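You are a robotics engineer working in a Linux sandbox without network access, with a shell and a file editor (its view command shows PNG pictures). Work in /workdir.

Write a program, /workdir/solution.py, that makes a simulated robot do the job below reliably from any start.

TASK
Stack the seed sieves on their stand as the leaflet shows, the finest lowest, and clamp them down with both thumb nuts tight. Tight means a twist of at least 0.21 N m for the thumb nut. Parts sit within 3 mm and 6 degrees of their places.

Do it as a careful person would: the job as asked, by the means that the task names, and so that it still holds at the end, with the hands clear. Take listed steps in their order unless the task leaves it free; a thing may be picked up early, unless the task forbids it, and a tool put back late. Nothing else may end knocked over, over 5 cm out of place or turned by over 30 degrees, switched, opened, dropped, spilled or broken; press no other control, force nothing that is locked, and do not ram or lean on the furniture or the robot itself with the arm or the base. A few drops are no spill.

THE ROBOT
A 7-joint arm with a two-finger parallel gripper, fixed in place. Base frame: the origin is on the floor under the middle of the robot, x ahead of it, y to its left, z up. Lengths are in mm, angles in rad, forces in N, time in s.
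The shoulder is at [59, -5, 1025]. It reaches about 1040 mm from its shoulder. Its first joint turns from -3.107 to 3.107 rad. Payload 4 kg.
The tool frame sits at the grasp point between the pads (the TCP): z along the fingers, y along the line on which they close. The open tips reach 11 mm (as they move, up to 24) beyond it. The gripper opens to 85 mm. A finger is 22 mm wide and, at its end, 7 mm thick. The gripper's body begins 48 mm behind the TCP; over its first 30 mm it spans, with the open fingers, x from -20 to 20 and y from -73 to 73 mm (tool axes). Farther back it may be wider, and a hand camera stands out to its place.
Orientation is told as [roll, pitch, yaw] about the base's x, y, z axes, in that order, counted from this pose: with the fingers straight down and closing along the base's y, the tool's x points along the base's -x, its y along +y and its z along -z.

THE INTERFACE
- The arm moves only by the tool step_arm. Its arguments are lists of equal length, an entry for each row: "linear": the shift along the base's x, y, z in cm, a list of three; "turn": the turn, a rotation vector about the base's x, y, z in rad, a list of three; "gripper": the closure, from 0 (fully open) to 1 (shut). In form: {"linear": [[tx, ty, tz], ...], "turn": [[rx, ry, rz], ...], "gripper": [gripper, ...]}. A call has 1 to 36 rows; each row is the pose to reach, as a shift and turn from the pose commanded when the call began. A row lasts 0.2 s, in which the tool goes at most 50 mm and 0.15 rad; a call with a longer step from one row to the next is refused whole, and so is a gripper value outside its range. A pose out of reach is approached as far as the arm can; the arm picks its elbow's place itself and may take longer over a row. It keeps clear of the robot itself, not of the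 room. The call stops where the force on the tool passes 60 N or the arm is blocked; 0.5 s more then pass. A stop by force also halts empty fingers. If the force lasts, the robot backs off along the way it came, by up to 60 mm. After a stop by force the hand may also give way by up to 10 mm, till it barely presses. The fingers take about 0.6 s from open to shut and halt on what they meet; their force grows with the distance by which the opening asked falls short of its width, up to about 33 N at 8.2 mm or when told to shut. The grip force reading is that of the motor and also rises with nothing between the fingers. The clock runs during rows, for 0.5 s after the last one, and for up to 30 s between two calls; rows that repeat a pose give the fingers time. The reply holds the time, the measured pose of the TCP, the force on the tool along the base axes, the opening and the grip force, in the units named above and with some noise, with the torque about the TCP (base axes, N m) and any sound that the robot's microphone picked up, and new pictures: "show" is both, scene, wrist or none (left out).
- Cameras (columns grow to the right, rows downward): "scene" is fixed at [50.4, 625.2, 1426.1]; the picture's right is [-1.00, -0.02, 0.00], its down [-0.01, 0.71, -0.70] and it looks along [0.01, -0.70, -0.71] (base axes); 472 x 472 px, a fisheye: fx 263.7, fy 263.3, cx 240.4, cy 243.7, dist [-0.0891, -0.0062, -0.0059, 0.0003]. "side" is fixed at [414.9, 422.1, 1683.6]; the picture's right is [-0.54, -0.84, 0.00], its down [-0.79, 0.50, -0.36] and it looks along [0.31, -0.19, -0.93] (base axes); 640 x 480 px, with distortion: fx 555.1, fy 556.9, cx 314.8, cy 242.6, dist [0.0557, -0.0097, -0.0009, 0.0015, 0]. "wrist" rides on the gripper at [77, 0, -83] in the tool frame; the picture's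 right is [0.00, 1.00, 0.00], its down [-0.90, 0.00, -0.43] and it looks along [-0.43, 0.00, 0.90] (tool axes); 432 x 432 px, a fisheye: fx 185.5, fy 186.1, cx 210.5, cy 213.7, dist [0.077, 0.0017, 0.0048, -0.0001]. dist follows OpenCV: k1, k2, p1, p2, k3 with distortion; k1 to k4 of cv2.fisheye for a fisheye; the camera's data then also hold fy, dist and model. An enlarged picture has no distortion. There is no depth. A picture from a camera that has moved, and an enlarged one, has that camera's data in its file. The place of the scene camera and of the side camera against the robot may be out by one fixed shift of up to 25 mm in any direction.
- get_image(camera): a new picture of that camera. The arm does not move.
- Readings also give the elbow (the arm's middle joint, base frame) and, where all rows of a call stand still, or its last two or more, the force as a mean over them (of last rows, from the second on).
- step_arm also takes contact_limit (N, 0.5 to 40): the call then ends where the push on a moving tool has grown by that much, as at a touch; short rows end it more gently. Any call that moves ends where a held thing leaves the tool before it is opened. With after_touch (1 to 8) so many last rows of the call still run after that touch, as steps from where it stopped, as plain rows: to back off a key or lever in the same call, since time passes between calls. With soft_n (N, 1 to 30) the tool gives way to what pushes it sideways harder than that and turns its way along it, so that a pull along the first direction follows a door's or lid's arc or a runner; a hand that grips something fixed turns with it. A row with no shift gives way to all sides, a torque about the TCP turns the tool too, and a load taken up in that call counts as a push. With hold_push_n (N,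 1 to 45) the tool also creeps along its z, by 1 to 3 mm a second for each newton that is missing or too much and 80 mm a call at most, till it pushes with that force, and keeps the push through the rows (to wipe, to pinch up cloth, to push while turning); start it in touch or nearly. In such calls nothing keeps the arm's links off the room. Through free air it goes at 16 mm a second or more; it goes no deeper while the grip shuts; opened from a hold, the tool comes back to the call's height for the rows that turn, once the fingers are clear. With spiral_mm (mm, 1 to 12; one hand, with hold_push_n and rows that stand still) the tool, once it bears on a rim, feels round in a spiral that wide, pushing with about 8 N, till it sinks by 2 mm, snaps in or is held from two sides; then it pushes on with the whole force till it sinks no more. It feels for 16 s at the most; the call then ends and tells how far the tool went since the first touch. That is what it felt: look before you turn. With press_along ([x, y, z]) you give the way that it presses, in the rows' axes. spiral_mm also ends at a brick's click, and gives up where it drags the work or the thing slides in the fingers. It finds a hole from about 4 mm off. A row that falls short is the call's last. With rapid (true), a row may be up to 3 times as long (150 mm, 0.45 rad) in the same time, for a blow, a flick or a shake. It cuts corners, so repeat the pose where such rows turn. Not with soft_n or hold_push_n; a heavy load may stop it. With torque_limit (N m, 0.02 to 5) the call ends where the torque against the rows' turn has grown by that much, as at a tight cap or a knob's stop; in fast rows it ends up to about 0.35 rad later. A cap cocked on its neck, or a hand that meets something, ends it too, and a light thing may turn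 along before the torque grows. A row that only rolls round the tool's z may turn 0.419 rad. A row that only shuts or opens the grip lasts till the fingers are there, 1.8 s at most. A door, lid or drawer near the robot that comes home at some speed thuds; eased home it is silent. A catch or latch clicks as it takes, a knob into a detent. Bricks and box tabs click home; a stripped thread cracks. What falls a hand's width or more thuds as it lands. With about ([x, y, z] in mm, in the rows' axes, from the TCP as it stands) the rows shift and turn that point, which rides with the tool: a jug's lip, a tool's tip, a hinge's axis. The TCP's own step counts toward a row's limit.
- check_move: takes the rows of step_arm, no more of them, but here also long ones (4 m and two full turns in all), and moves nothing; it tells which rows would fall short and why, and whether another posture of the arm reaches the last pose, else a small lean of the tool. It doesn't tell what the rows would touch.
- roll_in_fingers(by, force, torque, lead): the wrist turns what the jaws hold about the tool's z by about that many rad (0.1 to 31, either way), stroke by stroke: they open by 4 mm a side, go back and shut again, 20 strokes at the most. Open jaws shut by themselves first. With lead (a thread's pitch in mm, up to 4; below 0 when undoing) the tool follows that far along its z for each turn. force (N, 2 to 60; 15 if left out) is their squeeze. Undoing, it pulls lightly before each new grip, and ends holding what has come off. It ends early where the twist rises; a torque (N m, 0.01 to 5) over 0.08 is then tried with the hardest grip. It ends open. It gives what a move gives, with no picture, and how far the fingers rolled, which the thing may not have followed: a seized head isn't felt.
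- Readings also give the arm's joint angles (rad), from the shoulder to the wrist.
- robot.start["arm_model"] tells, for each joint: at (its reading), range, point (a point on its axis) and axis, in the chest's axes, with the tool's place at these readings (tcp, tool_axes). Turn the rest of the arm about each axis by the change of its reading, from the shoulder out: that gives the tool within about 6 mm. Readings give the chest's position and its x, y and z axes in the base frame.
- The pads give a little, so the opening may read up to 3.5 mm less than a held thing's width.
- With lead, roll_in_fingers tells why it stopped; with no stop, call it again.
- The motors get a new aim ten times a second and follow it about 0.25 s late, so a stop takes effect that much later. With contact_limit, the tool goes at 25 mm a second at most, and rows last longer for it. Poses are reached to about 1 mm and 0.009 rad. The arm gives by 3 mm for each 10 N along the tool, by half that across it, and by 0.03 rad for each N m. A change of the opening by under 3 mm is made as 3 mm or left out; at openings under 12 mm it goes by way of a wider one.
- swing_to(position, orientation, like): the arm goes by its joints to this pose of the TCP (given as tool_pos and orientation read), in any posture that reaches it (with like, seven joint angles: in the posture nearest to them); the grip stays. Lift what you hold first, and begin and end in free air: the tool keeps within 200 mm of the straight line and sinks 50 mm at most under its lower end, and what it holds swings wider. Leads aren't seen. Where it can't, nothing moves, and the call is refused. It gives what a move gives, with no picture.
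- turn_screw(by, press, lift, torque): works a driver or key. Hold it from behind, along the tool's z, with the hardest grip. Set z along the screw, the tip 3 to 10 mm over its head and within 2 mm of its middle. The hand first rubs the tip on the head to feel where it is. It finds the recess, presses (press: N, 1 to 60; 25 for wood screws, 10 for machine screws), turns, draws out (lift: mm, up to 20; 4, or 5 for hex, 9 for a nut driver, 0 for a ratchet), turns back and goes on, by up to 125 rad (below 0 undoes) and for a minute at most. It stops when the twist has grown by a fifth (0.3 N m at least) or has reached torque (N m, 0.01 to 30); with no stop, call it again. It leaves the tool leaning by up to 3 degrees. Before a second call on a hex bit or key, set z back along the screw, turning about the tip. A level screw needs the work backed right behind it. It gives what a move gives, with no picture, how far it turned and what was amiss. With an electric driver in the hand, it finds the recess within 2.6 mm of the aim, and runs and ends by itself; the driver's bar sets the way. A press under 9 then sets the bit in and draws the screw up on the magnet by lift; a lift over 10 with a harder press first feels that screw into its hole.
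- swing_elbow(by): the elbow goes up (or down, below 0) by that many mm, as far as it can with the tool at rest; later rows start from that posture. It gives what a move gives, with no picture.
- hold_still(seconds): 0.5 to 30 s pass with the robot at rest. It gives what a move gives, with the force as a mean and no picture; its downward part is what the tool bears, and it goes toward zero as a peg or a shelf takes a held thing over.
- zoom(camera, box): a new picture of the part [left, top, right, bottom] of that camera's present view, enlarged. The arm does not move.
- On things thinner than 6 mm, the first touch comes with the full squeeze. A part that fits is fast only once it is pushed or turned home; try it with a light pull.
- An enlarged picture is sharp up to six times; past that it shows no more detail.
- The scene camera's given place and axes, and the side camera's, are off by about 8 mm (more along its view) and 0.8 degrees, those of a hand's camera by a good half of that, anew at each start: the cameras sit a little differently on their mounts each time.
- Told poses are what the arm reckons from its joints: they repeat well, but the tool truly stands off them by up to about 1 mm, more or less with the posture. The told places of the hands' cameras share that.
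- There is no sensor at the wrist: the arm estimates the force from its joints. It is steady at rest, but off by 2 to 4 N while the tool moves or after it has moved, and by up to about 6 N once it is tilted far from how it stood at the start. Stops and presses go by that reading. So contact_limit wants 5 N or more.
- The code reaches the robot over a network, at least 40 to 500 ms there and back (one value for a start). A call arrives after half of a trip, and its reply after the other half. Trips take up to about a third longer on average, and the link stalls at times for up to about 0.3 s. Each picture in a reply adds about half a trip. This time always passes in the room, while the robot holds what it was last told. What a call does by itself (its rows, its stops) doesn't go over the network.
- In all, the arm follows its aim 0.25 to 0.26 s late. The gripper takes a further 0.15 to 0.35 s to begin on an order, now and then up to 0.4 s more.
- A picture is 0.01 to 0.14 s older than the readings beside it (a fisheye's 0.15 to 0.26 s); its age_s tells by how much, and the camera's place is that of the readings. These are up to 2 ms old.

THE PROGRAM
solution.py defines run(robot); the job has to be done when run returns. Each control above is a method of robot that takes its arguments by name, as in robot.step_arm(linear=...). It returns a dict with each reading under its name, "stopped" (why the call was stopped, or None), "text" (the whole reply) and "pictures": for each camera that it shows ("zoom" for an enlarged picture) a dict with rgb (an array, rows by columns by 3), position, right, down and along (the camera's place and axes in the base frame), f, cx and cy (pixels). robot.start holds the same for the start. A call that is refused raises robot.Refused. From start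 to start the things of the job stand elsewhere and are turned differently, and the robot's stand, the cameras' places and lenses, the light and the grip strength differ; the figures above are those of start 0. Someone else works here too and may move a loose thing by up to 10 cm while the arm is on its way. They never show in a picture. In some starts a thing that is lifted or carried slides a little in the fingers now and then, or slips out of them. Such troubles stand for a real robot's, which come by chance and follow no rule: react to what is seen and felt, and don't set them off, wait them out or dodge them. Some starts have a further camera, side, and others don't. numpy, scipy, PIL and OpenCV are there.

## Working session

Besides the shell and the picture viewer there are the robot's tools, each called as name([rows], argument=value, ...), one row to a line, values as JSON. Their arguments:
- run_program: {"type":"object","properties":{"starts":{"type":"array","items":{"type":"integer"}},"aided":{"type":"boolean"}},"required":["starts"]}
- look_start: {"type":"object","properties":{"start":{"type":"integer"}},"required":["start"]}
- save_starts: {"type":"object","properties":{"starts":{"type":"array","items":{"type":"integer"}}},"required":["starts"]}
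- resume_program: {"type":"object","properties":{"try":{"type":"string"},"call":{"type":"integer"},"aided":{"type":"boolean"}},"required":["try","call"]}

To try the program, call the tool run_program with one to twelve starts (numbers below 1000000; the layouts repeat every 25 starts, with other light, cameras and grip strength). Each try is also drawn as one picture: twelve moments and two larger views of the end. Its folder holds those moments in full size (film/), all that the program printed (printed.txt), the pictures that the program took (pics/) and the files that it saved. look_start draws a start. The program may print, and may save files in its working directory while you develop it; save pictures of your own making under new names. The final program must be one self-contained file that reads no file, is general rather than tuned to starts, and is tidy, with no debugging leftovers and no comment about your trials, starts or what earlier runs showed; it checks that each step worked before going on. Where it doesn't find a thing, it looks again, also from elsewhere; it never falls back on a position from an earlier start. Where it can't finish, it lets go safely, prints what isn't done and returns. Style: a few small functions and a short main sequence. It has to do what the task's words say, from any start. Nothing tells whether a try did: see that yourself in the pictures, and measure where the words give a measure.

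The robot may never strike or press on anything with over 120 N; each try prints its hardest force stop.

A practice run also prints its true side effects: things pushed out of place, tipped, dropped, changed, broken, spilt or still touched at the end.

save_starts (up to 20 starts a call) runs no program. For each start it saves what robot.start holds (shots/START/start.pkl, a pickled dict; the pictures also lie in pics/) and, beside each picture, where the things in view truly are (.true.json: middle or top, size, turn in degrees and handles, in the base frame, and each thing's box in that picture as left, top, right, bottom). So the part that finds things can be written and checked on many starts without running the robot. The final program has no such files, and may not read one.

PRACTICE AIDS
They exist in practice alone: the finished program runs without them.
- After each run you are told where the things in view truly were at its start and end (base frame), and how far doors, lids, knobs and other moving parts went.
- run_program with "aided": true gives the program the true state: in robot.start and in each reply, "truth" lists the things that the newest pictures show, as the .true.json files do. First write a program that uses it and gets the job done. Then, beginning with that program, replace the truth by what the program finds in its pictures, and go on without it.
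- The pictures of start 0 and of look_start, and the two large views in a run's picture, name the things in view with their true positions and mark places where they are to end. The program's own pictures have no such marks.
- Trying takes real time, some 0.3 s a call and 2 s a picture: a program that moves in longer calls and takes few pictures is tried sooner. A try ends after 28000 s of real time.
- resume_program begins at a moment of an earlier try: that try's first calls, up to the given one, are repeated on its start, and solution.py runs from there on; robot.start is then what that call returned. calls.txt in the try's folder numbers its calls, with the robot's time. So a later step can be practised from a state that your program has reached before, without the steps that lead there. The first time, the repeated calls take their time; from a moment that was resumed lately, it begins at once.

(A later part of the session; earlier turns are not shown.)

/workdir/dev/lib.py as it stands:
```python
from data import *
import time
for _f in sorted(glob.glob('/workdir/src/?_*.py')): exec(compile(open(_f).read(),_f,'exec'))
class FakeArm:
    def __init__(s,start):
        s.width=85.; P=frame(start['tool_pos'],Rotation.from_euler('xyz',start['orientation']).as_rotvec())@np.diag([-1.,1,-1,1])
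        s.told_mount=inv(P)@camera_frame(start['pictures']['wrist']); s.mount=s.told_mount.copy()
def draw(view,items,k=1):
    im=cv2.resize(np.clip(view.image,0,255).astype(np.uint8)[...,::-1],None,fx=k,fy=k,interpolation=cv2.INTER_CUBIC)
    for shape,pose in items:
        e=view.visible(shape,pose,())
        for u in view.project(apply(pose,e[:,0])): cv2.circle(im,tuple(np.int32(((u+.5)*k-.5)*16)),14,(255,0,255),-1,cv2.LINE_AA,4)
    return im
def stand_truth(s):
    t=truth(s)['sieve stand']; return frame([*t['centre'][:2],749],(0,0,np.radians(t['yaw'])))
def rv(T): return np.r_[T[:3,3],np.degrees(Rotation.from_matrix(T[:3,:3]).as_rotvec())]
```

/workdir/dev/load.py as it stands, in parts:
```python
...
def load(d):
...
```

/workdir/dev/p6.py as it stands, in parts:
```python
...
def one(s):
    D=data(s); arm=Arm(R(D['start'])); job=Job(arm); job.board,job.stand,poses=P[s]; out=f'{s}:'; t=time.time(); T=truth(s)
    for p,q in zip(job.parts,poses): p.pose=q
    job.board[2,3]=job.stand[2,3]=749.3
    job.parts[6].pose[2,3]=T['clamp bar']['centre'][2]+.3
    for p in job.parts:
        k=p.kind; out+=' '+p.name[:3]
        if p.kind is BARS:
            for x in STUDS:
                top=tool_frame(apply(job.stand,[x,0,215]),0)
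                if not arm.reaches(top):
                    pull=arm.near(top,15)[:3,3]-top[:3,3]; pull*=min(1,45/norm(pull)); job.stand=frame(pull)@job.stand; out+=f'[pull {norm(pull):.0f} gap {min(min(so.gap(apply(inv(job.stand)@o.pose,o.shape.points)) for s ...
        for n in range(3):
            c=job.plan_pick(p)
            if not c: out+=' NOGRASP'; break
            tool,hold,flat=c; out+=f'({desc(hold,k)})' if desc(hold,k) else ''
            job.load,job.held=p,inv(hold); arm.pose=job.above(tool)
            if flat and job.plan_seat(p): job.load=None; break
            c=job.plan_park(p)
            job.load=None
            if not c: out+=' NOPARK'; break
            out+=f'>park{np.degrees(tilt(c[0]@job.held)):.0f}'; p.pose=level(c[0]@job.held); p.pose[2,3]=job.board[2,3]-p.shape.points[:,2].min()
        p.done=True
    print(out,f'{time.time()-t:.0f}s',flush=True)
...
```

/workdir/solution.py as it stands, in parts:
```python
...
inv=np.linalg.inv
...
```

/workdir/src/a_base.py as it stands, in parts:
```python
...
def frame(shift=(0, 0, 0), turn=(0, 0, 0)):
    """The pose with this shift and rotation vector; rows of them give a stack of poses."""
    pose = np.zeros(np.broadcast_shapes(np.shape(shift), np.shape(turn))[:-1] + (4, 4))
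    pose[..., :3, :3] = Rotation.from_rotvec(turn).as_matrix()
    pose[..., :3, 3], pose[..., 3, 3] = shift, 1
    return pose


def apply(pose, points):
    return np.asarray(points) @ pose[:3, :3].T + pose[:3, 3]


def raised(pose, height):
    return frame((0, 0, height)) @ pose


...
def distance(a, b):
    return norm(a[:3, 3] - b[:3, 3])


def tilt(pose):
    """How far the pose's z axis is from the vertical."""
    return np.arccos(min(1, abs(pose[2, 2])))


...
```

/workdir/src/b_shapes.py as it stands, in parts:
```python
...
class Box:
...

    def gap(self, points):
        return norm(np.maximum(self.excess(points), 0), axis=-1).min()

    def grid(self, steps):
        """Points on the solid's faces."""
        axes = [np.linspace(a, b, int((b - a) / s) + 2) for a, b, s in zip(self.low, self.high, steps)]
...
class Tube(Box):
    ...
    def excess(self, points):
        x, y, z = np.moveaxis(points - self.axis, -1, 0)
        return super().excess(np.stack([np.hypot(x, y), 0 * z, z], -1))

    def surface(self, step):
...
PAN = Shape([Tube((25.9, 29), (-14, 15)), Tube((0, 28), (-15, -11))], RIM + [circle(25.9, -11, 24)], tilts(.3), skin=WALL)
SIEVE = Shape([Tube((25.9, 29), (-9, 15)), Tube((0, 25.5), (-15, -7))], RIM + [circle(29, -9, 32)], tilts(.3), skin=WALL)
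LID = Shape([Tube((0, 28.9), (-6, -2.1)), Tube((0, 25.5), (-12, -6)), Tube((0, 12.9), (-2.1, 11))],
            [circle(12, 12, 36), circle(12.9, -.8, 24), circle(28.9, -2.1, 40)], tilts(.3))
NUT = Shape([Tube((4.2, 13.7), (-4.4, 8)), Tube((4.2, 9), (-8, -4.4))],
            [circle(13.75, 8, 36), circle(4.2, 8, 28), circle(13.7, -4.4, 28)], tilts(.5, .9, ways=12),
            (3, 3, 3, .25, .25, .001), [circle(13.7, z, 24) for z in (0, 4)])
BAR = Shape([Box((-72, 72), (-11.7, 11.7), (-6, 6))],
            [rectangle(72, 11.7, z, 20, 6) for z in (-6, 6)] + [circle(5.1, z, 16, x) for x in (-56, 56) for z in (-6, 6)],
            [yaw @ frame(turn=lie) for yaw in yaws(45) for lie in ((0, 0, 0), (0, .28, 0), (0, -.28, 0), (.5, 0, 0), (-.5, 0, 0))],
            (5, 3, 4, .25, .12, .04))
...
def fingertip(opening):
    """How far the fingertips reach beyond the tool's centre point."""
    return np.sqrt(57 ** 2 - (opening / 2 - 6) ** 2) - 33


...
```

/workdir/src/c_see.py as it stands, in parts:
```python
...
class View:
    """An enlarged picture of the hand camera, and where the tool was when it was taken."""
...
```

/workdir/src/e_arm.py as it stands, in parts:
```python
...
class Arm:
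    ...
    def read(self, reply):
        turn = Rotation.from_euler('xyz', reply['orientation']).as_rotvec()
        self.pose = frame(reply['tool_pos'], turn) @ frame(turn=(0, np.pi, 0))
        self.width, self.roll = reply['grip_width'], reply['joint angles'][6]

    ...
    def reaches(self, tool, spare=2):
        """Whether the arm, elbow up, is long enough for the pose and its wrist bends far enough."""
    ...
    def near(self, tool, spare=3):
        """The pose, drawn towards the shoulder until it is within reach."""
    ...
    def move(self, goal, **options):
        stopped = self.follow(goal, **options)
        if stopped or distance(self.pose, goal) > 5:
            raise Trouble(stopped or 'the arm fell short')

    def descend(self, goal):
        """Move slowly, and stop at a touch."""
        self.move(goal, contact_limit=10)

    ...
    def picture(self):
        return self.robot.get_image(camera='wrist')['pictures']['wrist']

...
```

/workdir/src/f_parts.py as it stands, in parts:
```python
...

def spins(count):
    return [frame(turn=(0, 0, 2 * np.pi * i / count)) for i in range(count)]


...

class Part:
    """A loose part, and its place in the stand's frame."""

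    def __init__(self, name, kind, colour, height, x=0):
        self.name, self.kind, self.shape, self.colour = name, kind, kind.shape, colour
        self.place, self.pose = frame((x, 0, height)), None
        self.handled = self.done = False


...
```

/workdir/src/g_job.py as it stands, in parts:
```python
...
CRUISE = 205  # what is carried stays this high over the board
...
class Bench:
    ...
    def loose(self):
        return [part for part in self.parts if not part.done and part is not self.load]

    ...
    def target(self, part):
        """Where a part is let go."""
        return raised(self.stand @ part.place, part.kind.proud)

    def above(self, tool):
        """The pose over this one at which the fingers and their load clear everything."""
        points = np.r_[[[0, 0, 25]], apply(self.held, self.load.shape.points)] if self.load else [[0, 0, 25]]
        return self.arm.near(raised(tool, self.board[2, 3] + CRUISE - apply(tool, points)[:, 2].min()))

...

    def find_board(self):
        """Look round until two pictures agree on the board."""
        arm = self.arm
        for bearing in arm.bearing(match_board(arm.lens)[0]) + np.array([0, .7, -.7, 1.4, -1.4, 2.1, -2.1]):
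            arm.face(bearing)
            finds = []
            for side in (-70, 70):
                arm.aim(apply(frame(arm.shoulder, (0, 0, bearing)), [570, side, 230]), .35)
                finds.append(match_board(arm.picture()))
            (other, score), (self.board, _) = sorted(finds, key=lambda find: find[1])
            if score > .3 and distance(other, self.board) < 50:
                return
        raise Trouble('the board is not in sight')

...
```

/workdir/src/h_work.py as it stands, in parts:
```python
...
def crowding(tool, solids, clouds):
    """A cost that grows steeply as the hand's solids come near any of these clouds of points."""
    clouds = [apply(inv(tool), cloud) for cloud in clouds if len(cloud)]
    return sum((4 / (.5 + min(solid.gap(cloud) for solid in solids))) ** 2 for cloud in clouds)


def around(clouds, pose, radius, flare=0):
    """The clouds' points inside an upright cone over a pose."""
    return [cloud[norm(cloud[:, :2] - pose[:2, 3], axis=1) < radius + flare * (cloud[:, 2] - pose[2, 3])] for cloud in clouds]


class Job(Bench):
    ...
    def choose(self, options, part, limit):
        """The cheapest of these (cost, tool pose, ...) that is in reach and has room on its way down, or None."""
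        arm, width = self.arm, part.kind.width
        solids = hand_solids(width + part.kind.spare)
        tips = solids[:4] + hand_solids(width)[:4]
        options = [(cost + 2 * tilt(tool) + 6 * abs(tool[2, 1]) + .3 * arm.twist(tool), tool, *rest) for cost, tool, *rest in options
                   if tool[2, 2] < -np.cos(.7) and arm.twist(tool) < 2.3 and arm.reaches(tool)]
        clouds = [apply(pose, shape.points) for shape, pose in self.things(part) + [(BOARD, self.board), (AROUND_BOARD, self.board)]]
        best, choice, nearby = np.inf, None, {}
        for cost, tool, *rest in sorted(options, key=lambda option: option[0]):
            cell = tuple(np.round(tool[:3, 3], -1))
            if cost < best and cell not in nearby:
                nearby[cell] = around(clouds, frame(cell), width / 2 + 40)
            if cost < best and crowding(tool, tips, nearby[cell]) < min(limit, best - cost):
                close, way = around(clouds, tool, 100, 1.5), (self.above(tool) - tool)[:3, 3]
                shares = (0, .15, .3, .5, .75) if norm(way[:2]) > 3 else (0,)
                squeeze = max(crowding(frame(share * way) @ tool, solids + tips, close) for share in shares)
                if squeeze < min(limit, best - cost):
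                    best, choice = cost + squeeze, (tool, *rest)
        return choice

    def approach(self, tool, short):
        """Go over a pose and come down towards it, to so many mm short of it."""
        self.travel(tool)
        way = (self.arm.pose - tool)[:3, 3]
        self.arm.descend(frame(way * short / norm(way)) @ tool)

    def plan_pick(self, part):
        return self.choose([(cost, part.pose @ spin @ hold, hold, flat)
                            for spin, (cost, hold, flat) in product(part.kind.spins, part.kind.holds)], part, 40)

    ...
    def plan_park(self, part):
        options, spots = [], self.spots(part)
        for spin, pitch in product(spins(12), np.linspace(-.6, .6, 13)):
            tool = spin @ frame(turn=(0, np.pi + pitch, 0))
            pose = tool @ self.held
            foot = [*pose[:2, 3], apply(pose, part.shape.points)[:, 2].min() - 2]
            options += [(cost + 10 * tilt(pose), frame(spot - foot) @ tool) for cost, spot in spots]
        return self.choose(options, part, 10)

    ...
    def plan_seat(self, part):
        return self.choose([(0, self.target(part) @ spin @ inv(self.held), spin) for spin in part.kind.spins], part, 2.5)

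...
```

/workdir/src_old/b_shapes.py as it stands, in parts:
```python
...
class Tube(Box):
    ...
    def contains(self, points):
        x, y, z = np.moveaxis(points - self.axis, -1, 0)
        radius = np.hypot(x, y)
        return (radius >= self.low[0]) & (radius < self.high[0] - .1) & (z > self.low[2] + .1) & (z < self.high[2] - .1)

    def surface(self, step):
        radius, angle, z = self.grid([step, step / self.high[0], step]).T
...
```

```bash
cd /workdir/src; python - <<'E'
s=open('b_shapes.py').read()
s=s.replace('''    def gap(self, points):
        return norm(np.maximum(self.excess(points), 0), axis=-1).min()
''','''    def gap(self, points):
        """The distance to the nearest of the points; below 0 if one lies inside."""
        excess = self.excess(points)
        return (norm(np.maximum(excess, 0), axis=-1) + np.minimum(excess.max(-1), 0)).min()
''')
s=s.replace('''        return super().excess(np.stack([np.hypot(x, y), 0 * z, z], -1))
''','''        radius = np.hypot(x, y)
        return np.stack([np.maximum(self.low[0] - radius if self.low[0] else -np.inf, radius - self.high[0]),
                         np.maximum(self.low[2] - z, z - self.high[2])], -1)
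''')
open('b_shapes.py','w').write(s)

s=open('f_parts.py').read()
i=s.index("def spins("); j=s.index("class Part:")
s=s[:i]+'''SPARE = 12  # how much wider than a part the fingers open


def spins(count):
    return [frame(turn=(0, 0, 2 * np.pi * i / count)) for i in range(count)]


def holds(width, height, offsets=(0,), sides=(0,), rises=(0, 2), pitches=np.linspace(-.6, .6, 13), rolls=(0,)):
    """Ways to grip a part across its y at this height over its middle: a cost, the tool's pose, and whether the pads lie flat."""
    choices = np.array(list(product(offsets, sides, rises, pitches, rolls)), float)
    offset, side, rise, pitch, roll = choices.T[..., None]
    x, y, z = np.eye(3)
    tools = (frame(offset * x + side * y + height * z, pitch * y) @ frame(turn=(np.pi + roll) * x)
             @ frame((6 + width / 2 * np.abs(np.sin(roll)) - rise - fingertip(width)) * z))
    flat = roll.ravel() == 0
    return list(zip(np.abs(choices) @ [.04, .5, .6, 10, 15] + 6 * ~flat, tools, flat))


class Kind:
    """How a part is handled: it sinks by `entry` into its seat, then stands `proud` of its place, and fits in so many turns."""

    def __init__(self, shape, width, holds, entry, proud=0, turns=36):
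        self.shape, self.width, self.holds, self.entry, self.proud, self.spins = shape, width, holds, entry, proud, spins(turns)


PANS = Kind(PAN, 58, holds(58, 8), 7)
SIEVES = Kind(SIEVE, 58, holds(58, 8), 6)
LIDS = Kind(LID, 26, holds(26, 6.5), 6)
BARS = Kind(BAR, 24, holds(24, 3, range(-45, 46, 15))
            + holds(24, 3, range(-60, 61, 20), (-4, 0, 4), (0, 2, 4, 6), (-.2, 0, .2), np.linspace(-.82, .82, 42)), 24, turns=2)
NUTS = Kind(NUT, 27.5, holds(27.5, 1.6), 4.5, proud=7.5)


'''+s[j:]
open('f_parts.py','w').write(s)

s=open('g_job.py').read()
i=s.index("    def above("); j=s.index("    def find_board")
s=s[:i]+'''    def way_up(self, tool):
        """Two poses: as far straight over this one as the arm reaches, and where the fingers and their load clear everything."""
        points = np.r_[[[0, 0, 25]], apply(self.held, self.load.shape.points)] if self.load else [[0, 0, 25]]
        climb = self.board[2, 3] + CRUISE - apply(tool, points)[:, 2].min()
        poses = [raised(tool, height) for height in np.linspace(climb, 0, 20)]
        return next((pose for pose in poses if self.arm.reaches(pose)), tool), self.arm.near(poses[0])

    def rise(self):
        for pose in self.way_up(self.arm.pose):
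            if pose[2, 3] > self.arm.pose[2, 3] + 3:
                self.arm.move(pose)

    def travel(self, tool):
        self.rise()
        self.arm.move(self.way_up(tool)[1])

'''+s[j:]
open('g_job.py','w').write(s)

s=open('h_work.py').read()
s=s.replace("part.kind.spare","SPARE").replace("kind.spare","SPARE")
s=s.replace("(4 / (.5 + min(solid.gap(cloud) for solid in solids))) ** 2","(4 / max(.1, 1.5 + min(solid.gap(cloud) for solid in solids))) ** 2")
s=s.replace('''                close, way = around(clouds, tool, 100, 1.5), (self.above(tool) - tool)[:3, 3]
                shares = (0, .15, .3, .5, .75) if norm(way[:2]) > 3 else (0,)
                squeeze = max(crowding(frame(share * way) @ tool, solids + tips, close) for share in shares)
''','''                close, (bend, top) = around(clouds, tool, 100, 1.5), self.way_up(tool)
                poses = [tool, *np.linspace(bend, top, 5)[1:-1]] if distance(bend, top) > 10 else [tool]
                squeeze = max(crowding(pose, solids + tips, close) for pose in poses)
''')
s=s.replace('''        """Go over a pose and come down towards it, to so many mm short of it."""
        self.travel(tool)
        way = (self.arm.pose - tool)[:3, 3]
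        self.arm.descend(frame(way * short / norm(way)) @ tool)
''','''        """Go over a pose and come down to so many mm above it."""
        self.travel(tool)
        bend, top = self.way_up(tool)
        if distance(bend, top) > 10 and distance(bend, tool) > short:
            self.arm.descend(bend)
        self.arm.descend(self.arm.near(raised(tool, short)))
''')
s=s.replace("part, 40)","part, 20)").replace("part, 2.5)","part, 1.6)").replace("options, part, 10)","options, part, 5)")
open('h_work.py','w').write(s)
E
cd ../dev; sed -i 's/job.above(tool)/job.way_up(tool)[1]/' p6.py; export OMP_NUM_THREADS=1 OPENBLAS_NUM_THREADS=1; timeout 570 python p1.py | cut -c1-12,40- | awk '{m=0; for(i=1;i<=NF;i++){split($i,a,"/"); if(index($i,"/")&&a[1]+0>m)m=a[1]+0}; printf "%s:%ss:%s%s  ", $1,$4,m,(/MISSING/?"M":"")}'
```

```text
51:21s:1.9  50:22s:1.5  52:21s:1.5  53:22s:2.8  55:21s:2.2  56:23s:1.3  54:57s:2.1  57:23s:1.5  58:24s:1.4  60:22s:1.7  59:49s:2.9  61:23s:1.8  62:23s:1.4  63:24s:2  64:23s:2.6  66:24s:2.1  67:23s:1.8  65:71s:2.4  69:23s:1.3  70:23s:1.5  71:23s:2.1  73:24s:2.6  74:30s:1.7  72:116s:4.5  
```

```bash
cd /workdir/dev; export OMP_NUM_THREADS=1 OPENBLAS_NUM_THREADS=1; timeout 570 python p6.py
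```

```text
51: cat blu gre yel red(p-0.20) lid cla([0.0, 0.0, 3.0]) fir sec 5s
50: cat blu gre(p-0.50)>park0 yel red(p-0.30) lid cla([0.0, 0.0, 3.0]) fir sec 5s
53: cat blu gre(p-0.10) yel red(p-0.10) lid cla(r-0.46[0.0, 0.0, 3.0])>park27([0.0, 0.0, 3.0]) fir sec 4s
52: cat blu gre yel red lid cla(r-0.14[0.0, 1.0, 7.0])>park8([0.0, 0.0, 3.0]) fir sec 5s
54: cat blu gre yel red(p-0.10) lid cla([0.0, 0.0, 3.0]) fir sec 3s
55: cat blu gre yel red lid cla([0.0, 0.0, 3.0]) fir sec 4s
56: cat blu gre yel red lid cla(r-0.50[-20.0, 1.0, 5.0])>park29([0.0, 0.0, 3.0]) fir(p-0.30) sec 7s
57: cat blu gre yel red lid cla([0.0, 0.0, 3.0]) fir sec(p-0.30) 7s
59: cat blu gre yel red lid cla([30.0, 0.0, 3.0]) fir sec 4s
58: cat blu gre yel red lid cla(p-0.60[-45.0, 0.0, 3.0]) fir sec(p-0.30) 5s
61: cat blu gre(p-0.20) yel red(p-0.10) lid cla(p-0.30[-1.0, 0.0, 5.0]) fir sec 4s
62: cat blu gre yel red(p-0.20) lid cla(r-0.78[-40.0, 3.0, 6.0])>park45([0.0, 0.0, 3.0]) fir sec(p-0.20) 4s
63: cat blu gre yel red lid cla(p-0.20[-45.0, 0.0, 3.0]) fir sec 3s
64: cat blu gre yel red(p-0.20) lid cla(r0.10[0.0, 0.0, 3.0])>park6([0.0, 0.0, 3.0]) fir(p-0.20) sec 6s
65: cat blu gre yel red lid cla(r0.38[0.0, 0.0, 3.0])>park22([0.0, 0.0, 3.0]) fir sec(p0.30) 5s
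66: cat blu gre yel red lid cla(p-0.50[-15.0, 0.0, 3.0]) fir sec 3s
60: cat blu gre yel red(p-0.10) lid cla(r-0.66[0.0, 5.0, 5.0])>park38([0.0, 0.0, 3.0]) fir(p-0.20) sec(p0.10) 32s
69: cat blu gre yel red(p-0.10) lid cla([0.0, 0.0, 3.0]) fir sec 3s
70: cat blu gre yel red lid cla([0.0, 0.0, 3.0]) fir sec 2s
71: cat blu gre yel red(p-0.10) lid cla(p-0.20[-30.0, 0.0, 3.0]) fir sec 4s
72: cat blu gre yel red lid cla[pull 45 gap 73](r0.02[60.0, -0.0, 9.0])>park1([0.0, 0.0, 3.0]) fir sec 11s
73: cat blu gre yel red lid cla(p-0.10[-0.0, 0.0, 3.0]) fir sec 3s
74: cat blu gre(p-0.20) yel red(p-0.10) lid cla(p-0.20[-0.0, 0.0, 5.0]) fir sec(p0.30) 4s
67: cat blu gre yel red lid cla(r-0.22[0.0, 1.0, 9.0])>park13([0.0, 0.0, 3.0]) fir(p-0.10) sec 55s
```

```bash
cd /workdir; cat > dev/debug.py <<'E'


# ---- development log
import pickle as _pk, time as _time, traceback as _tb
np.set_printoptions(suppress=True, precision=1, linewidth=200)
_LOG = open('log.txt', 'w'); _REC = open('fits.pkl', 'wb'); _S = dict(n=0, pic=0, clock=0, truth=[], last={}, label='', k=0)
_NAMES = {id(globals()[n]): n for n in 'PAN SIEVE LID NUT BAR STAND BOARD'.split()}
def _log(*a): print(f"[{_S['n']:3d} {_S['clock']:5.0f}]", *a, file=_LOG, flush=True)
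def _rv(T): return np.r_[T[:3, 3], np.degrees(Rotation.from_matrix(T[:3, :3]).as_rotvec())]
class _Robot:
    def __init__(s, r): s._r = r; s.start = r.start; s.Refused = r.Refused
    def __getattr__(s, name):
        def call(**kw):
            r = getattr(s._r, name)(**kw); _S['n'] += 1; _S['clock'] = r.get('clock', _S['clock'])
            if r.get('truth'): _S['truth'] = r['truth']
            if 'tool_pos' in r: _S['last'] = r
            if r.get('stopped') or r.get('heard') or name == 'roll_in_fingers':
                _log('   ', name, (r.get('stopped') or '')[:70], r.get('heard', ''), r.get('fingers rolled', ''), r.get('tool_pos'), 'F', r.get('ft_force'), 'w', r.get('grip_width'))
            return r
        return call
def _err(pose):
    T = [t for t in _S['truth'] if 'centre' in t and t['name'] not in ('sieve stand', 'sieve board')]
    if not T: return ''
    t = min(T, key=lambda t: norm(pose[:3, 3] - t['centre']))
    return f"err {pose[:3, 3] - t['centre']} true tilt {t['tilt']} {t['name']}"
def _fit(f):
    def g(shape, guess, views, *a):
        _S['k'] += 1
        try: pose, q = f(shape, guess, views, *a)
        finally: _S['k'] -= 1
        if _S['k'] == 0 and _S['label'] not in ('survey', 'calibrate'):
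            _S['pic'] += 1
            _log(f"  fit#{_S['pic']}", _S['label'], _NAMES[id(shape)], f'q {q:.2f} moved', _rv(inv(guess) @ pose), f'tilt {np.degrees(tilt(pose)):.1f}', '' if shape is STAND else _err(pose))
            others = a[0] if f.__name__ == 'recognise' else a[1]
            _pk.dump(dict(i=_S['pic'], label=_S['label'], shape=_NAMES[id(shape)], guess=guess, pose=pose, q=q, mount=views[0].arm.mount, truth=_S['truth'],
                          spread=None if f.__name__ == 'recognise' else a[0], others=[(_NAMES[id(s)], p) for s, p in others],
                          views=[(v.jpg, v.tool, v.focal, v.centre, v.width) for v in views]), _REC); _REC.flush()
        return pose, q
    return g
locate = _fit(locate); recognise = _fit(recognise)
_vi = View.__init__
def _vinit(s, picture, arm):
    _vi(s, picture, arm); s.width = arm.width
    s.jpg = cv2.imencode('.jpg', picture['rgb'], [1, 97, cv2.IMWRITE_JPEG_SAMPLING_FACTOR, cv2.IMWRITE_JPEG_SAMPLING_FACTOR_444])[1]
View.__init__ = _vinit
def _hook(name):
    f = getattr(Job, name)
    def g(self, *a):
        old, _S['label'] = _S['label'], name; t = _time.process_time()
        if name in ('advance', 'park', 'tighten', 'recover'): _log(name.upper(), *[p.name for p in a], 'j', np.round(_S['last'].get('joint angles', []), 1))
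        try: r = f(self, *a)
        except Trouble as e:
            if not getattr(e, 'told', 0): e.told = 1; _log('!!! TROUBLE in', name, e)
            raise
        finally: _S['label'] = old
        if name == 'calibrate': _log('mount', _rv(inv(self.arm.told_mount) @ self.arm.mount), 'stand', _rv(self.stand))
        if name == 'survey':
            _log(f'survey {_time.process_time() - t:.0f}s', [(p.name[:5], None if p.pose is None else p.pose[:3, 3].round().tolist()) for p in self.loose()])
        if name == 'plan_pick' and r: _log('  hold', _rv(r[1] @ frame(turn=(np.pi, 0, 0))), 'flat', r[2], f'{_time.process_time() - t:.0f}s')
        if name == 'pick': _log('  width', self.arm.width, 'force', _S['last'].get('grasp_force'))
        if name == 'inspect': _log('  off place', (inv(self.stand @ a[0].place) @ a[0].pose)[:3, 3])
        if name == 'inspect_load': _log('  over target', (inv(self.target(self.load)) @ self.arm.pose @ self.held)[:3, 3], 'F', _S['last'].get('ft_force'))
        return r
    setattr(Job, name, g)
for _n in 'advance park tighten recover calibrate survey plan_pick pick inspect inspect_load check_stand seat draw_stand_near find_board put'.split(): _hook(_n)
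_run = run
def run(robot):
    try: _run(_Robot(robot))
    except Exception: _log(_tb.format_exc()); raise
    _log('END cpu', round(_time.process_time()))
E
cat > build.sh <<'E'
#!/bin/sh
cd /workdir
if [ "$1" = final ]; then cat src/?_*.py > solution.py; else cat src/?_*.py dev/debug.py > solution.py; fi
python -m py_compile solution.py && wc -l solution.py
E
chmod +x build.sh; ./build.sh; cat src/h_work.py
```

```text
1113 solution.py
# ---------------------------------------------------------------- the work

TRIES = 8
TIGHT = (.25, .33)  # N m: the twist that counts as tight, and a last pull beyond it


def crowding(tool, solids, clouds):
    """A cost that grows steeply as the hand's solids come near any of these clouds of points."""
    clouds = [apply(inv(tool), cloud) for cloud in clouds if len(cloud)]
    return sum((4 / max(.1, 1.5 + min(solid.gap(cloud) for solid in solids))) ** 2 for cloud in clouds)


def around(clouds, pose, radius, flare=0):
    """The clouds' points inside an upright cone over a pose."""
    return [cloud[norm(cloud[:, :2] - pose[:2, 3], axis=1) < radius + flare * (cloud[:, 2] - pose[2, 3])] for cloud in clouds]


class Job(Bench):
    """The handling of the parts."""

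    def choose(self, options, part, limit):
        """The cheapest of these (cost, tool pose, ...) that is in reach and has room on its way down, or None."""
        arm, width = self.arm, part.kind.width
        solids = hand_solids(width + SPARE)
        tips = solids[:4] + hand_solids(width)[:4]
        options = [(cost + 2 * tilt(tool) + 6 * abs(tool[2, 1]) + .3 * arm.twist(tool), tool, *rest) for cost, tool, *rest in options
                   if tool[2, 2] < -np.cos(.7) and arm.twist(tool) < 2.3 and arm.reaches(tool)]
        clouds = [apply(pose, shape.points) for shape, pose in self.things(part) + [(BOARD, self.board), (AROUND_BOARD, self.board)]]
        best, choice, nearby = np.inf, None, {}
        for cost, tool, *rest in sorted(options, key=lambda option: option[0]):
            cell = tuple(np.round(tool[:3, 3], -1))
            if cost < best and cell not in nearby:
                nearby[cell] = around(clouds, frame(cell), width / 2 + 40)
            if cost < best and crowding(tool, tips, nearby[cell]) < min(limit, best - cost):
                close, (bend, top) = around(clouds, tool, 100, 1.5), self.way_up(tool)
                poses = [tool, *np.linspace(bend, top, 5)[1:-1]] if distance(bend, top) > 10 else [tool]
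                squeeze = max(crowding(pose, solids + tips, close) for pose in poses)
                if squeeze < min(limit, best - cost):
                    best, choice = cost + squeeze, (tool, *rest)
        return choice

    def approach(self, tool, short):
        """Go over a pose and come down to so many mm above it."""
        self.travel(tool)
        bend, top = self.way_up(tool)
        if distance(bend, top) > 10 and distance(bend, tool) > short:
            self.arm.descend(bend)
        self.arm.descend(self.arm.near(raised(tool, short)))

    def plan_pick(self, part):
        return self.choose([(cost, part.pose @ spin @ hold, hold, flat)
                            for spin, (cost, hold, flat) in product(part.kind.spins, part.kind.holds)], part, 20)

    def pick(self, part):
        """Lift a part; tells whether the pads lie flat on it."""
        arm, kind, choice = self.arm, part.kind, self.plan_pick(part)
        if not choice:
            raise Trouble('the hand cannot get at it')
        tool, hold, flat = choice
        arm.grip(kind.width + SPARE)
        self.approach(tool, 40)
        pose, fit = locate(part.shape, part.pose, [arm.look(part.pose, part.shape.size + 15)], (1, 1, 1, .03, .03, .01), self.things(part))
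        if fit < .5 or distance(pose, part.pose) > 5:
            raise Trouble('it is not where it was')
        arm.follow(tool, rows=20, contact_limit=6)
        if distance(arm.pose, tool) > 4:
            raise Trouble('something is in the way')
        arm.grip(0)
        if abs(arm.width - kind.width) > 5:
            arm.grip(kind.width + SPARE)
            raise Trouble('the fingers did not take it')
        self.load, self.held, part.handled = part, inv(hold), True
        self.rise()
        return flat

    def release(self):
        part = self.load
        part.pose, self.load = self.arm.pose @ self.held, None
        self.arm.grip(part.kind.width + SPARE)
        self.rise()

    def spots(self, part):
        """The points of the board that are clearest of everything and easy to reach, with their costs."""
        points = np.concatenate([apply(pose, shape.points) for shape, pose in self.things(part) + [(BOARD, self.board)]])
        points, size = points[points[:, 2] > self.board[2, 3] + 3], part.shape.size
        spots = apply(self.board, list(product(np.linspace(size - 255, 255 - size, 15), np.linspace(size - 140, 60, 7), [0])))
        rooms = [norm(points[:, :2] - spot[:2], axis=1).min() - size for spot in spots]
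        spots = [(100 / room + norm(spot - self.arm.pose[:3, 3]) / 300, spot) for room, spot in zip(rooms, spots)
                 if room > 8 and self.arm.reaches(tool_frame(spot + [0, 0, 100], 0), 30)]
        return sorted(spots, key=lambda spot: spot[0])[:8]

    def plan_park(self, part):
        options, spots = [], self.spots(part)
        for spin, pitch in product(spins(12), np.linspace(-.6, .6, 13)):
            tool = spin @ frame(turn=(0, np.pi + pitch, 0))
            pose = tool @ self.held
            foot = [*pose[:2, 3], apply(pose, part.shape.points)[:, 2].min() - 2]
            options += [(cost + 10 * tilt(pose), frame(spot - foot) @ tool) for cost, spot in spots]
        return self.choose(options, part, 5)

    def park(self, part):
        """Set the part down on the board, to be taken afresh."""
        choice = self.plan_park(part)
        if not choice:
            raise Trouble('there is no room to put it down')
        self.approach(choice[0], 12)
        self.arm.follow(raised(choice[0], -10), rows=20, contact_limit=6)
        self.release()
        part.pose = level(part.pose)
        part.pose[2, 3] = self.board[2, 3] - part.shape.points[:, 2].min()

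    def seat(self, part, spin):
        """Lower the part into its seat; where it stands on an edge, try a little to the side."""
        arm, clear = self.arm, part.kind.entry + 3
        self.check_stand()
        arm.descend(raised(self.target(part) @ spin @ inv(self.held), clear + 5))
        self.inspect_load()
        for nudge in (0, 0, 0), (1.2, 0, 0), (-1.2, 0, 0), (0, 1.2, 0), (0, -1.2, 0), (2.4, 0, 0), (-2.4, 0, 0):
            goal = self.target(part) @ spin @ frame(nudge)
            tool = goal @ inv(self.held)
            arm.settle(raised(tool, clear))
            arm.follow(raised(tool, -2), rows=20, contact_limit=6)
            self.inspect_load()
            if (arm.pose @ self.held - goal)[2, 3] < 2:
                return self.release()
            arm.move(raised(arm.pose, clear))
        raise Trouble('it does not go into its seat')

    def plan_seat(self, part):
        return self.choose([(0, self.target(part) @ spin @ inv(self.held), spin) for spin in part.kind.spins], part, 1.6)

    def put(self, part):
        """Put the part in its place if the hold allows it, else down on the board."""
        self.inspect_load()
        choice = self.plan_seat(part)
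        if not choice:
            return self.park(part)
        self.travel(choice[0])
        self.seat(part, choice[1])

    def tighten(self, nut):
        """Screw a nut down until the twist rises."""
        arm, height = self.arm, (nut.pose - self.stand @ nut.place)[2, 3] + 19
        arm.grip(nut.kind.width + 14)
        self.travel(tool_frame(nut.pose[:3, 3], arm.bearing(nut.pose)))
        self.check_stand()
        tool = tool_frame(apply(self.stand @ nut.place, [0, 0, height]), arm.bearing(nut.pose))
        arm.descend(tool)
        arm.settle(tool)
        for _ in range(6):
            stopped = arm.do(arm.robot.roll_in_fingers, by=20, force=15, torque=TIGHT[0], lead=1.25)
            if stopped:
                break
        if 'twist' not in str(stopped):
            raise Trouble(stopped or 'it does not come tight')
        arm.do(arm.robot.roll_in_fingers, by=1, force=15, torque=TIGHT[1], lead=1.25)
        nut.pose = self.stand @ nut.place

    def draw_stand_near(self):
        """Where the upright hand would not reach a stud, draw the stand a little closer by that post."""
        arm = self.arm
        for post in (self.stand @ frame((x, 0, 0), (0, 0, np.pi * (x < 0))) for x in STUDS):
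            top = tool_frame(apply(post, [0, 0, 215]), 0)
            if arm.reaches(top):
                continue
            pull = arm.near(top, 15)[:3, 3] - top[:3, 3]
            pull = frame(pull * min(1, 45 / norm(pull)))
            tools = [post @ frame((0, 0, 130), (0, -lean, 0)) @ tool_frame((0, 0, 18), 0) for lean in np.arange(0, .6, .02)]
            tool = next((tool for tool in tools if arm.reaches(tool, 8)), tools[-1])
            arm.grip(34)
            self.travel(tool)
            arm.descend(tool)
            arm.grip(0)
            arm.follow(pull @ tool, rows=20)
            arm.grip(34)
            self.stand = frame((arm.pose - tool)[:3, 3] * [1, 1, 0]) @ self.stand
            self.rise()
            self.check_stand()

    def recover(self):
        """Get clear, find everything again and put down what is still in the fingers."""
        if not self.arm.holds():
            self.load = None
            self.arm.grip(max(self.arm.opening, 40))
        self.rise()
        self.survey()
        if self.load:
            self.park(self.load)

    def advance(self, part):
        """Look where a part is, and do the next thing that it needs."""
        self.inspect(part)
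        if not self.seated(part, part.kind.proud):
            if part.kind is BARS and not part.handled:
                self.draw_stand_near()
            if self.pick(part):
                self.put(part)
            else:
                self.park(part)
        else:
            if part.kind is NUTS:
                self.tighten(part)
                self.inspect(part)
            part.done = self.seated(part)

    def fit(self, part):
        """Bring a part to its place, starting afresh after any trouble."""
        lost = part.pose is None
        for _ in range(TRIES):
            try:
                if lost:
                    self.recover()
                lost = False
                self.advance(part)
            except Trouble as why:
                print(f'{part.name}: {why}')
                lost = True
            if part.done:
                return
        raise Trouble(f'the {part.name} did not get to its place')


def run(robot):
    job = Job(Arm(robot))
    try:
        job.find_board()
        for part in job.parts:
            job.fit(part)
        print('The sieves are stacked and both thumb nuts are tight.')
    except Trouble as why:
        print(f'Stopped: {why}. Not done:', ', '.join(part.name for part in job.parts if not part.done))
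```

run_program(starts=[109,101], aided=true)

```text
start 109: the program ran to its end; ended at 1071 s after 361 calls; force stops 0; side effects: none; picture: runs/016_start109/film.png
truly, at the start (base frame, mm): sieve stand middle [573.0, 109.0, 842.0], turned 165.0 degrees; catch pan middle [499.0, 225.0, 764.0], turned -91.0 degrees; blue sieve middle [547.0, -162.0, 764.0], turned 131.0 degrees; green sieve middle [458.0, 308.0, 764.0], turned -38.0 degrees; yellow sieve middle [504.0, -74.0, 764.0], turned -176.0 degrees; red sieve middle [644.0, 263.0, 764.0], turned -165.0 degrees; sieve lid middle [601.0, -46.0, 761.0], turned -91.0 degrees; clamp bar middle [683.0, 88.0, 765.0], turned -91.0 degrees; thumb nut middle [432.0, 177.0, 757.0], turned -143.0 degrees; thumb nut middle [663.0, -76.0, 757.0], turned 165.0 degrees; sieve board middle [583.0, 89.0, 750.0], turned -91.0 degrees; fleece middle [780.0, 476.0, 757.0], its own corners [[828.0, 379.0, 741.0], [878.0, 483.0, 742.0], [709.0, 527.0, 741.0], [666.0, 415.0, 741.0]], 28% lying open
truly, at the end (base frame, mm): sieve stand middle [573.0, 109.0, 842.0], turned 164.0 degrees; catch pan middle [574.0, 109.0, 780.0], turned -96.0 degrees; blue sieve middle [573.0, 109.0, 804.0], turned -180.0 degrees; green sieve middle [574.0, 109.0, 828.0], turned -52.0 degrees; yellow sieve middle [574.0, 109.0, 852.0], turned -149.0 degrees; red sieve middle [574.0, 109.0, 876.0], turned -166.0 degrees; sieve lid middle [573.0, 109.0, 897.0], turned -78.0 degrees; clamp bar middle [573.0, 109.0, 916.0], turned 165.0 degrees; thumb nut middle [519.0, 124.0, 930.0], turned -163.0 degrees; thumb nut middle [627.0, 94.0, 930.0], turned 164.0 degrees; sieve board middle [583.0, 89.0, 750.0],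 turned -91.0 degrees; sieve leaflet middle [924.0, 29.0, 873.0], turned -87.0 degrees
The sieves are stacked and both thumb nuts are tight.

start 101: the program ran to its end; ended at 1185 s after 450 calls; force stops 0; side effects: none; picture: runs/016_start101/film.png
truly, at the start (base frame, mm): sieve stand middle [679.0, 140.0, 842.0], turned -90.0 degrees; catch pan middle [604.0, 275.0, 764.0], turned -90.0 degrees; blue sieve middle [749.0, -50.0, 764.0], turned 170.0 degrees; green sieve middle [600.0, 376.0, 764.0], turned 27.0 degrees; yellow sieve middle [612.0, 13.0, 764.0], turned -179.0 degrees; red sieve middle [751.0, 348.0, 764.0], turned -154.0 degrees; sieve lid middle [638.0, -75.0, 761.0], turned 135.0 degrees; clamp bar middle [789.0, 140.0, 765.0], turned -90.0 degrees; thumb nut middle [570.0, 139.0, 757.0], turned 93.0 degrees; thumb nut middle [772.0, 36.0, 757.0], turned -172.0 degrees
truly, at the end (base frame, mm): sieve stand middle [679.0, 140.0, 842.0], turned -90.0 degrees; catch pan middle [680.0, 139.0, 780.0], turned -109.0 degrees; blue sieve middle [680.0, 139.0, 804.0], turned -151.0 degrees; green sieve middle [680.0, 140.0, 828.0], turned 31.0 degrees; yellow sieve middle [680.0, 140.0, 852.0], turned -130.0 degrees; red sieve middle [680.0, 140.0, 876.0], turned -121.0 degrees; sieve lid middle [680.0, 140.0, 897.0], turned 156.0 degrees; clamp bar middle [680.0, 140.0, 916.0], turned -90.0 degrees; thumb nut middle [679.0, 84.0, 930.0], turned 49.0 degrees; thumb nut middle [680.0, 196.0, 930.0], turned -158.0 degrees; sieve board middle [689.0, 140.0, 750.0], turned -90.0 degrees; sieve leaflet middle [1025.0, 152.0, 873.0], turned -95.0 degrees; clear tube middle [776.0, -275.0, 806.0], turned -90.0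 degrees; clear tube middle [836.0, -275.0, 806.0], turned -90.0 degrees
catch pan: stopped in row 5: the held thing left the tool; the commanded pose is now the measured one
catch pan: it is not where it was
The sieves are stacked and both thumb nuts are tight.
```

```bash
cd /workdir && ls runs | tail -5 && ls runs/016_* && wc -l src/*.py && cat build.sh
```

```text
015_start72
015_start73
015_start74
016_start101
016_start109
runs/016_start101:
calls.txt
film
film.png
fits.pkl
log.txt
pics
printed.txt
solution.py

runs/016_start109:
calls.txt
film
film.png
fits.pkl
log.txt
pics
printed.txt
solution.py
   70 src/a_base.py
  137 src/b_shapes.py
  177 src/c_see.py
   80 src/d_find.py
  118 src/e_arm.py
   51 src/f_parts.py
  179 src/g_job.py
  231 src/h_work.py
 1043 total
#!/bin/sh
cd /workdir
if [ "$1" = final ]; then cat src/?_*.py > solution.py; else cat src/?_*.py dev/debug.py > solution.py; fi
python -m py_compile solution.py && wc -l solution.py
```

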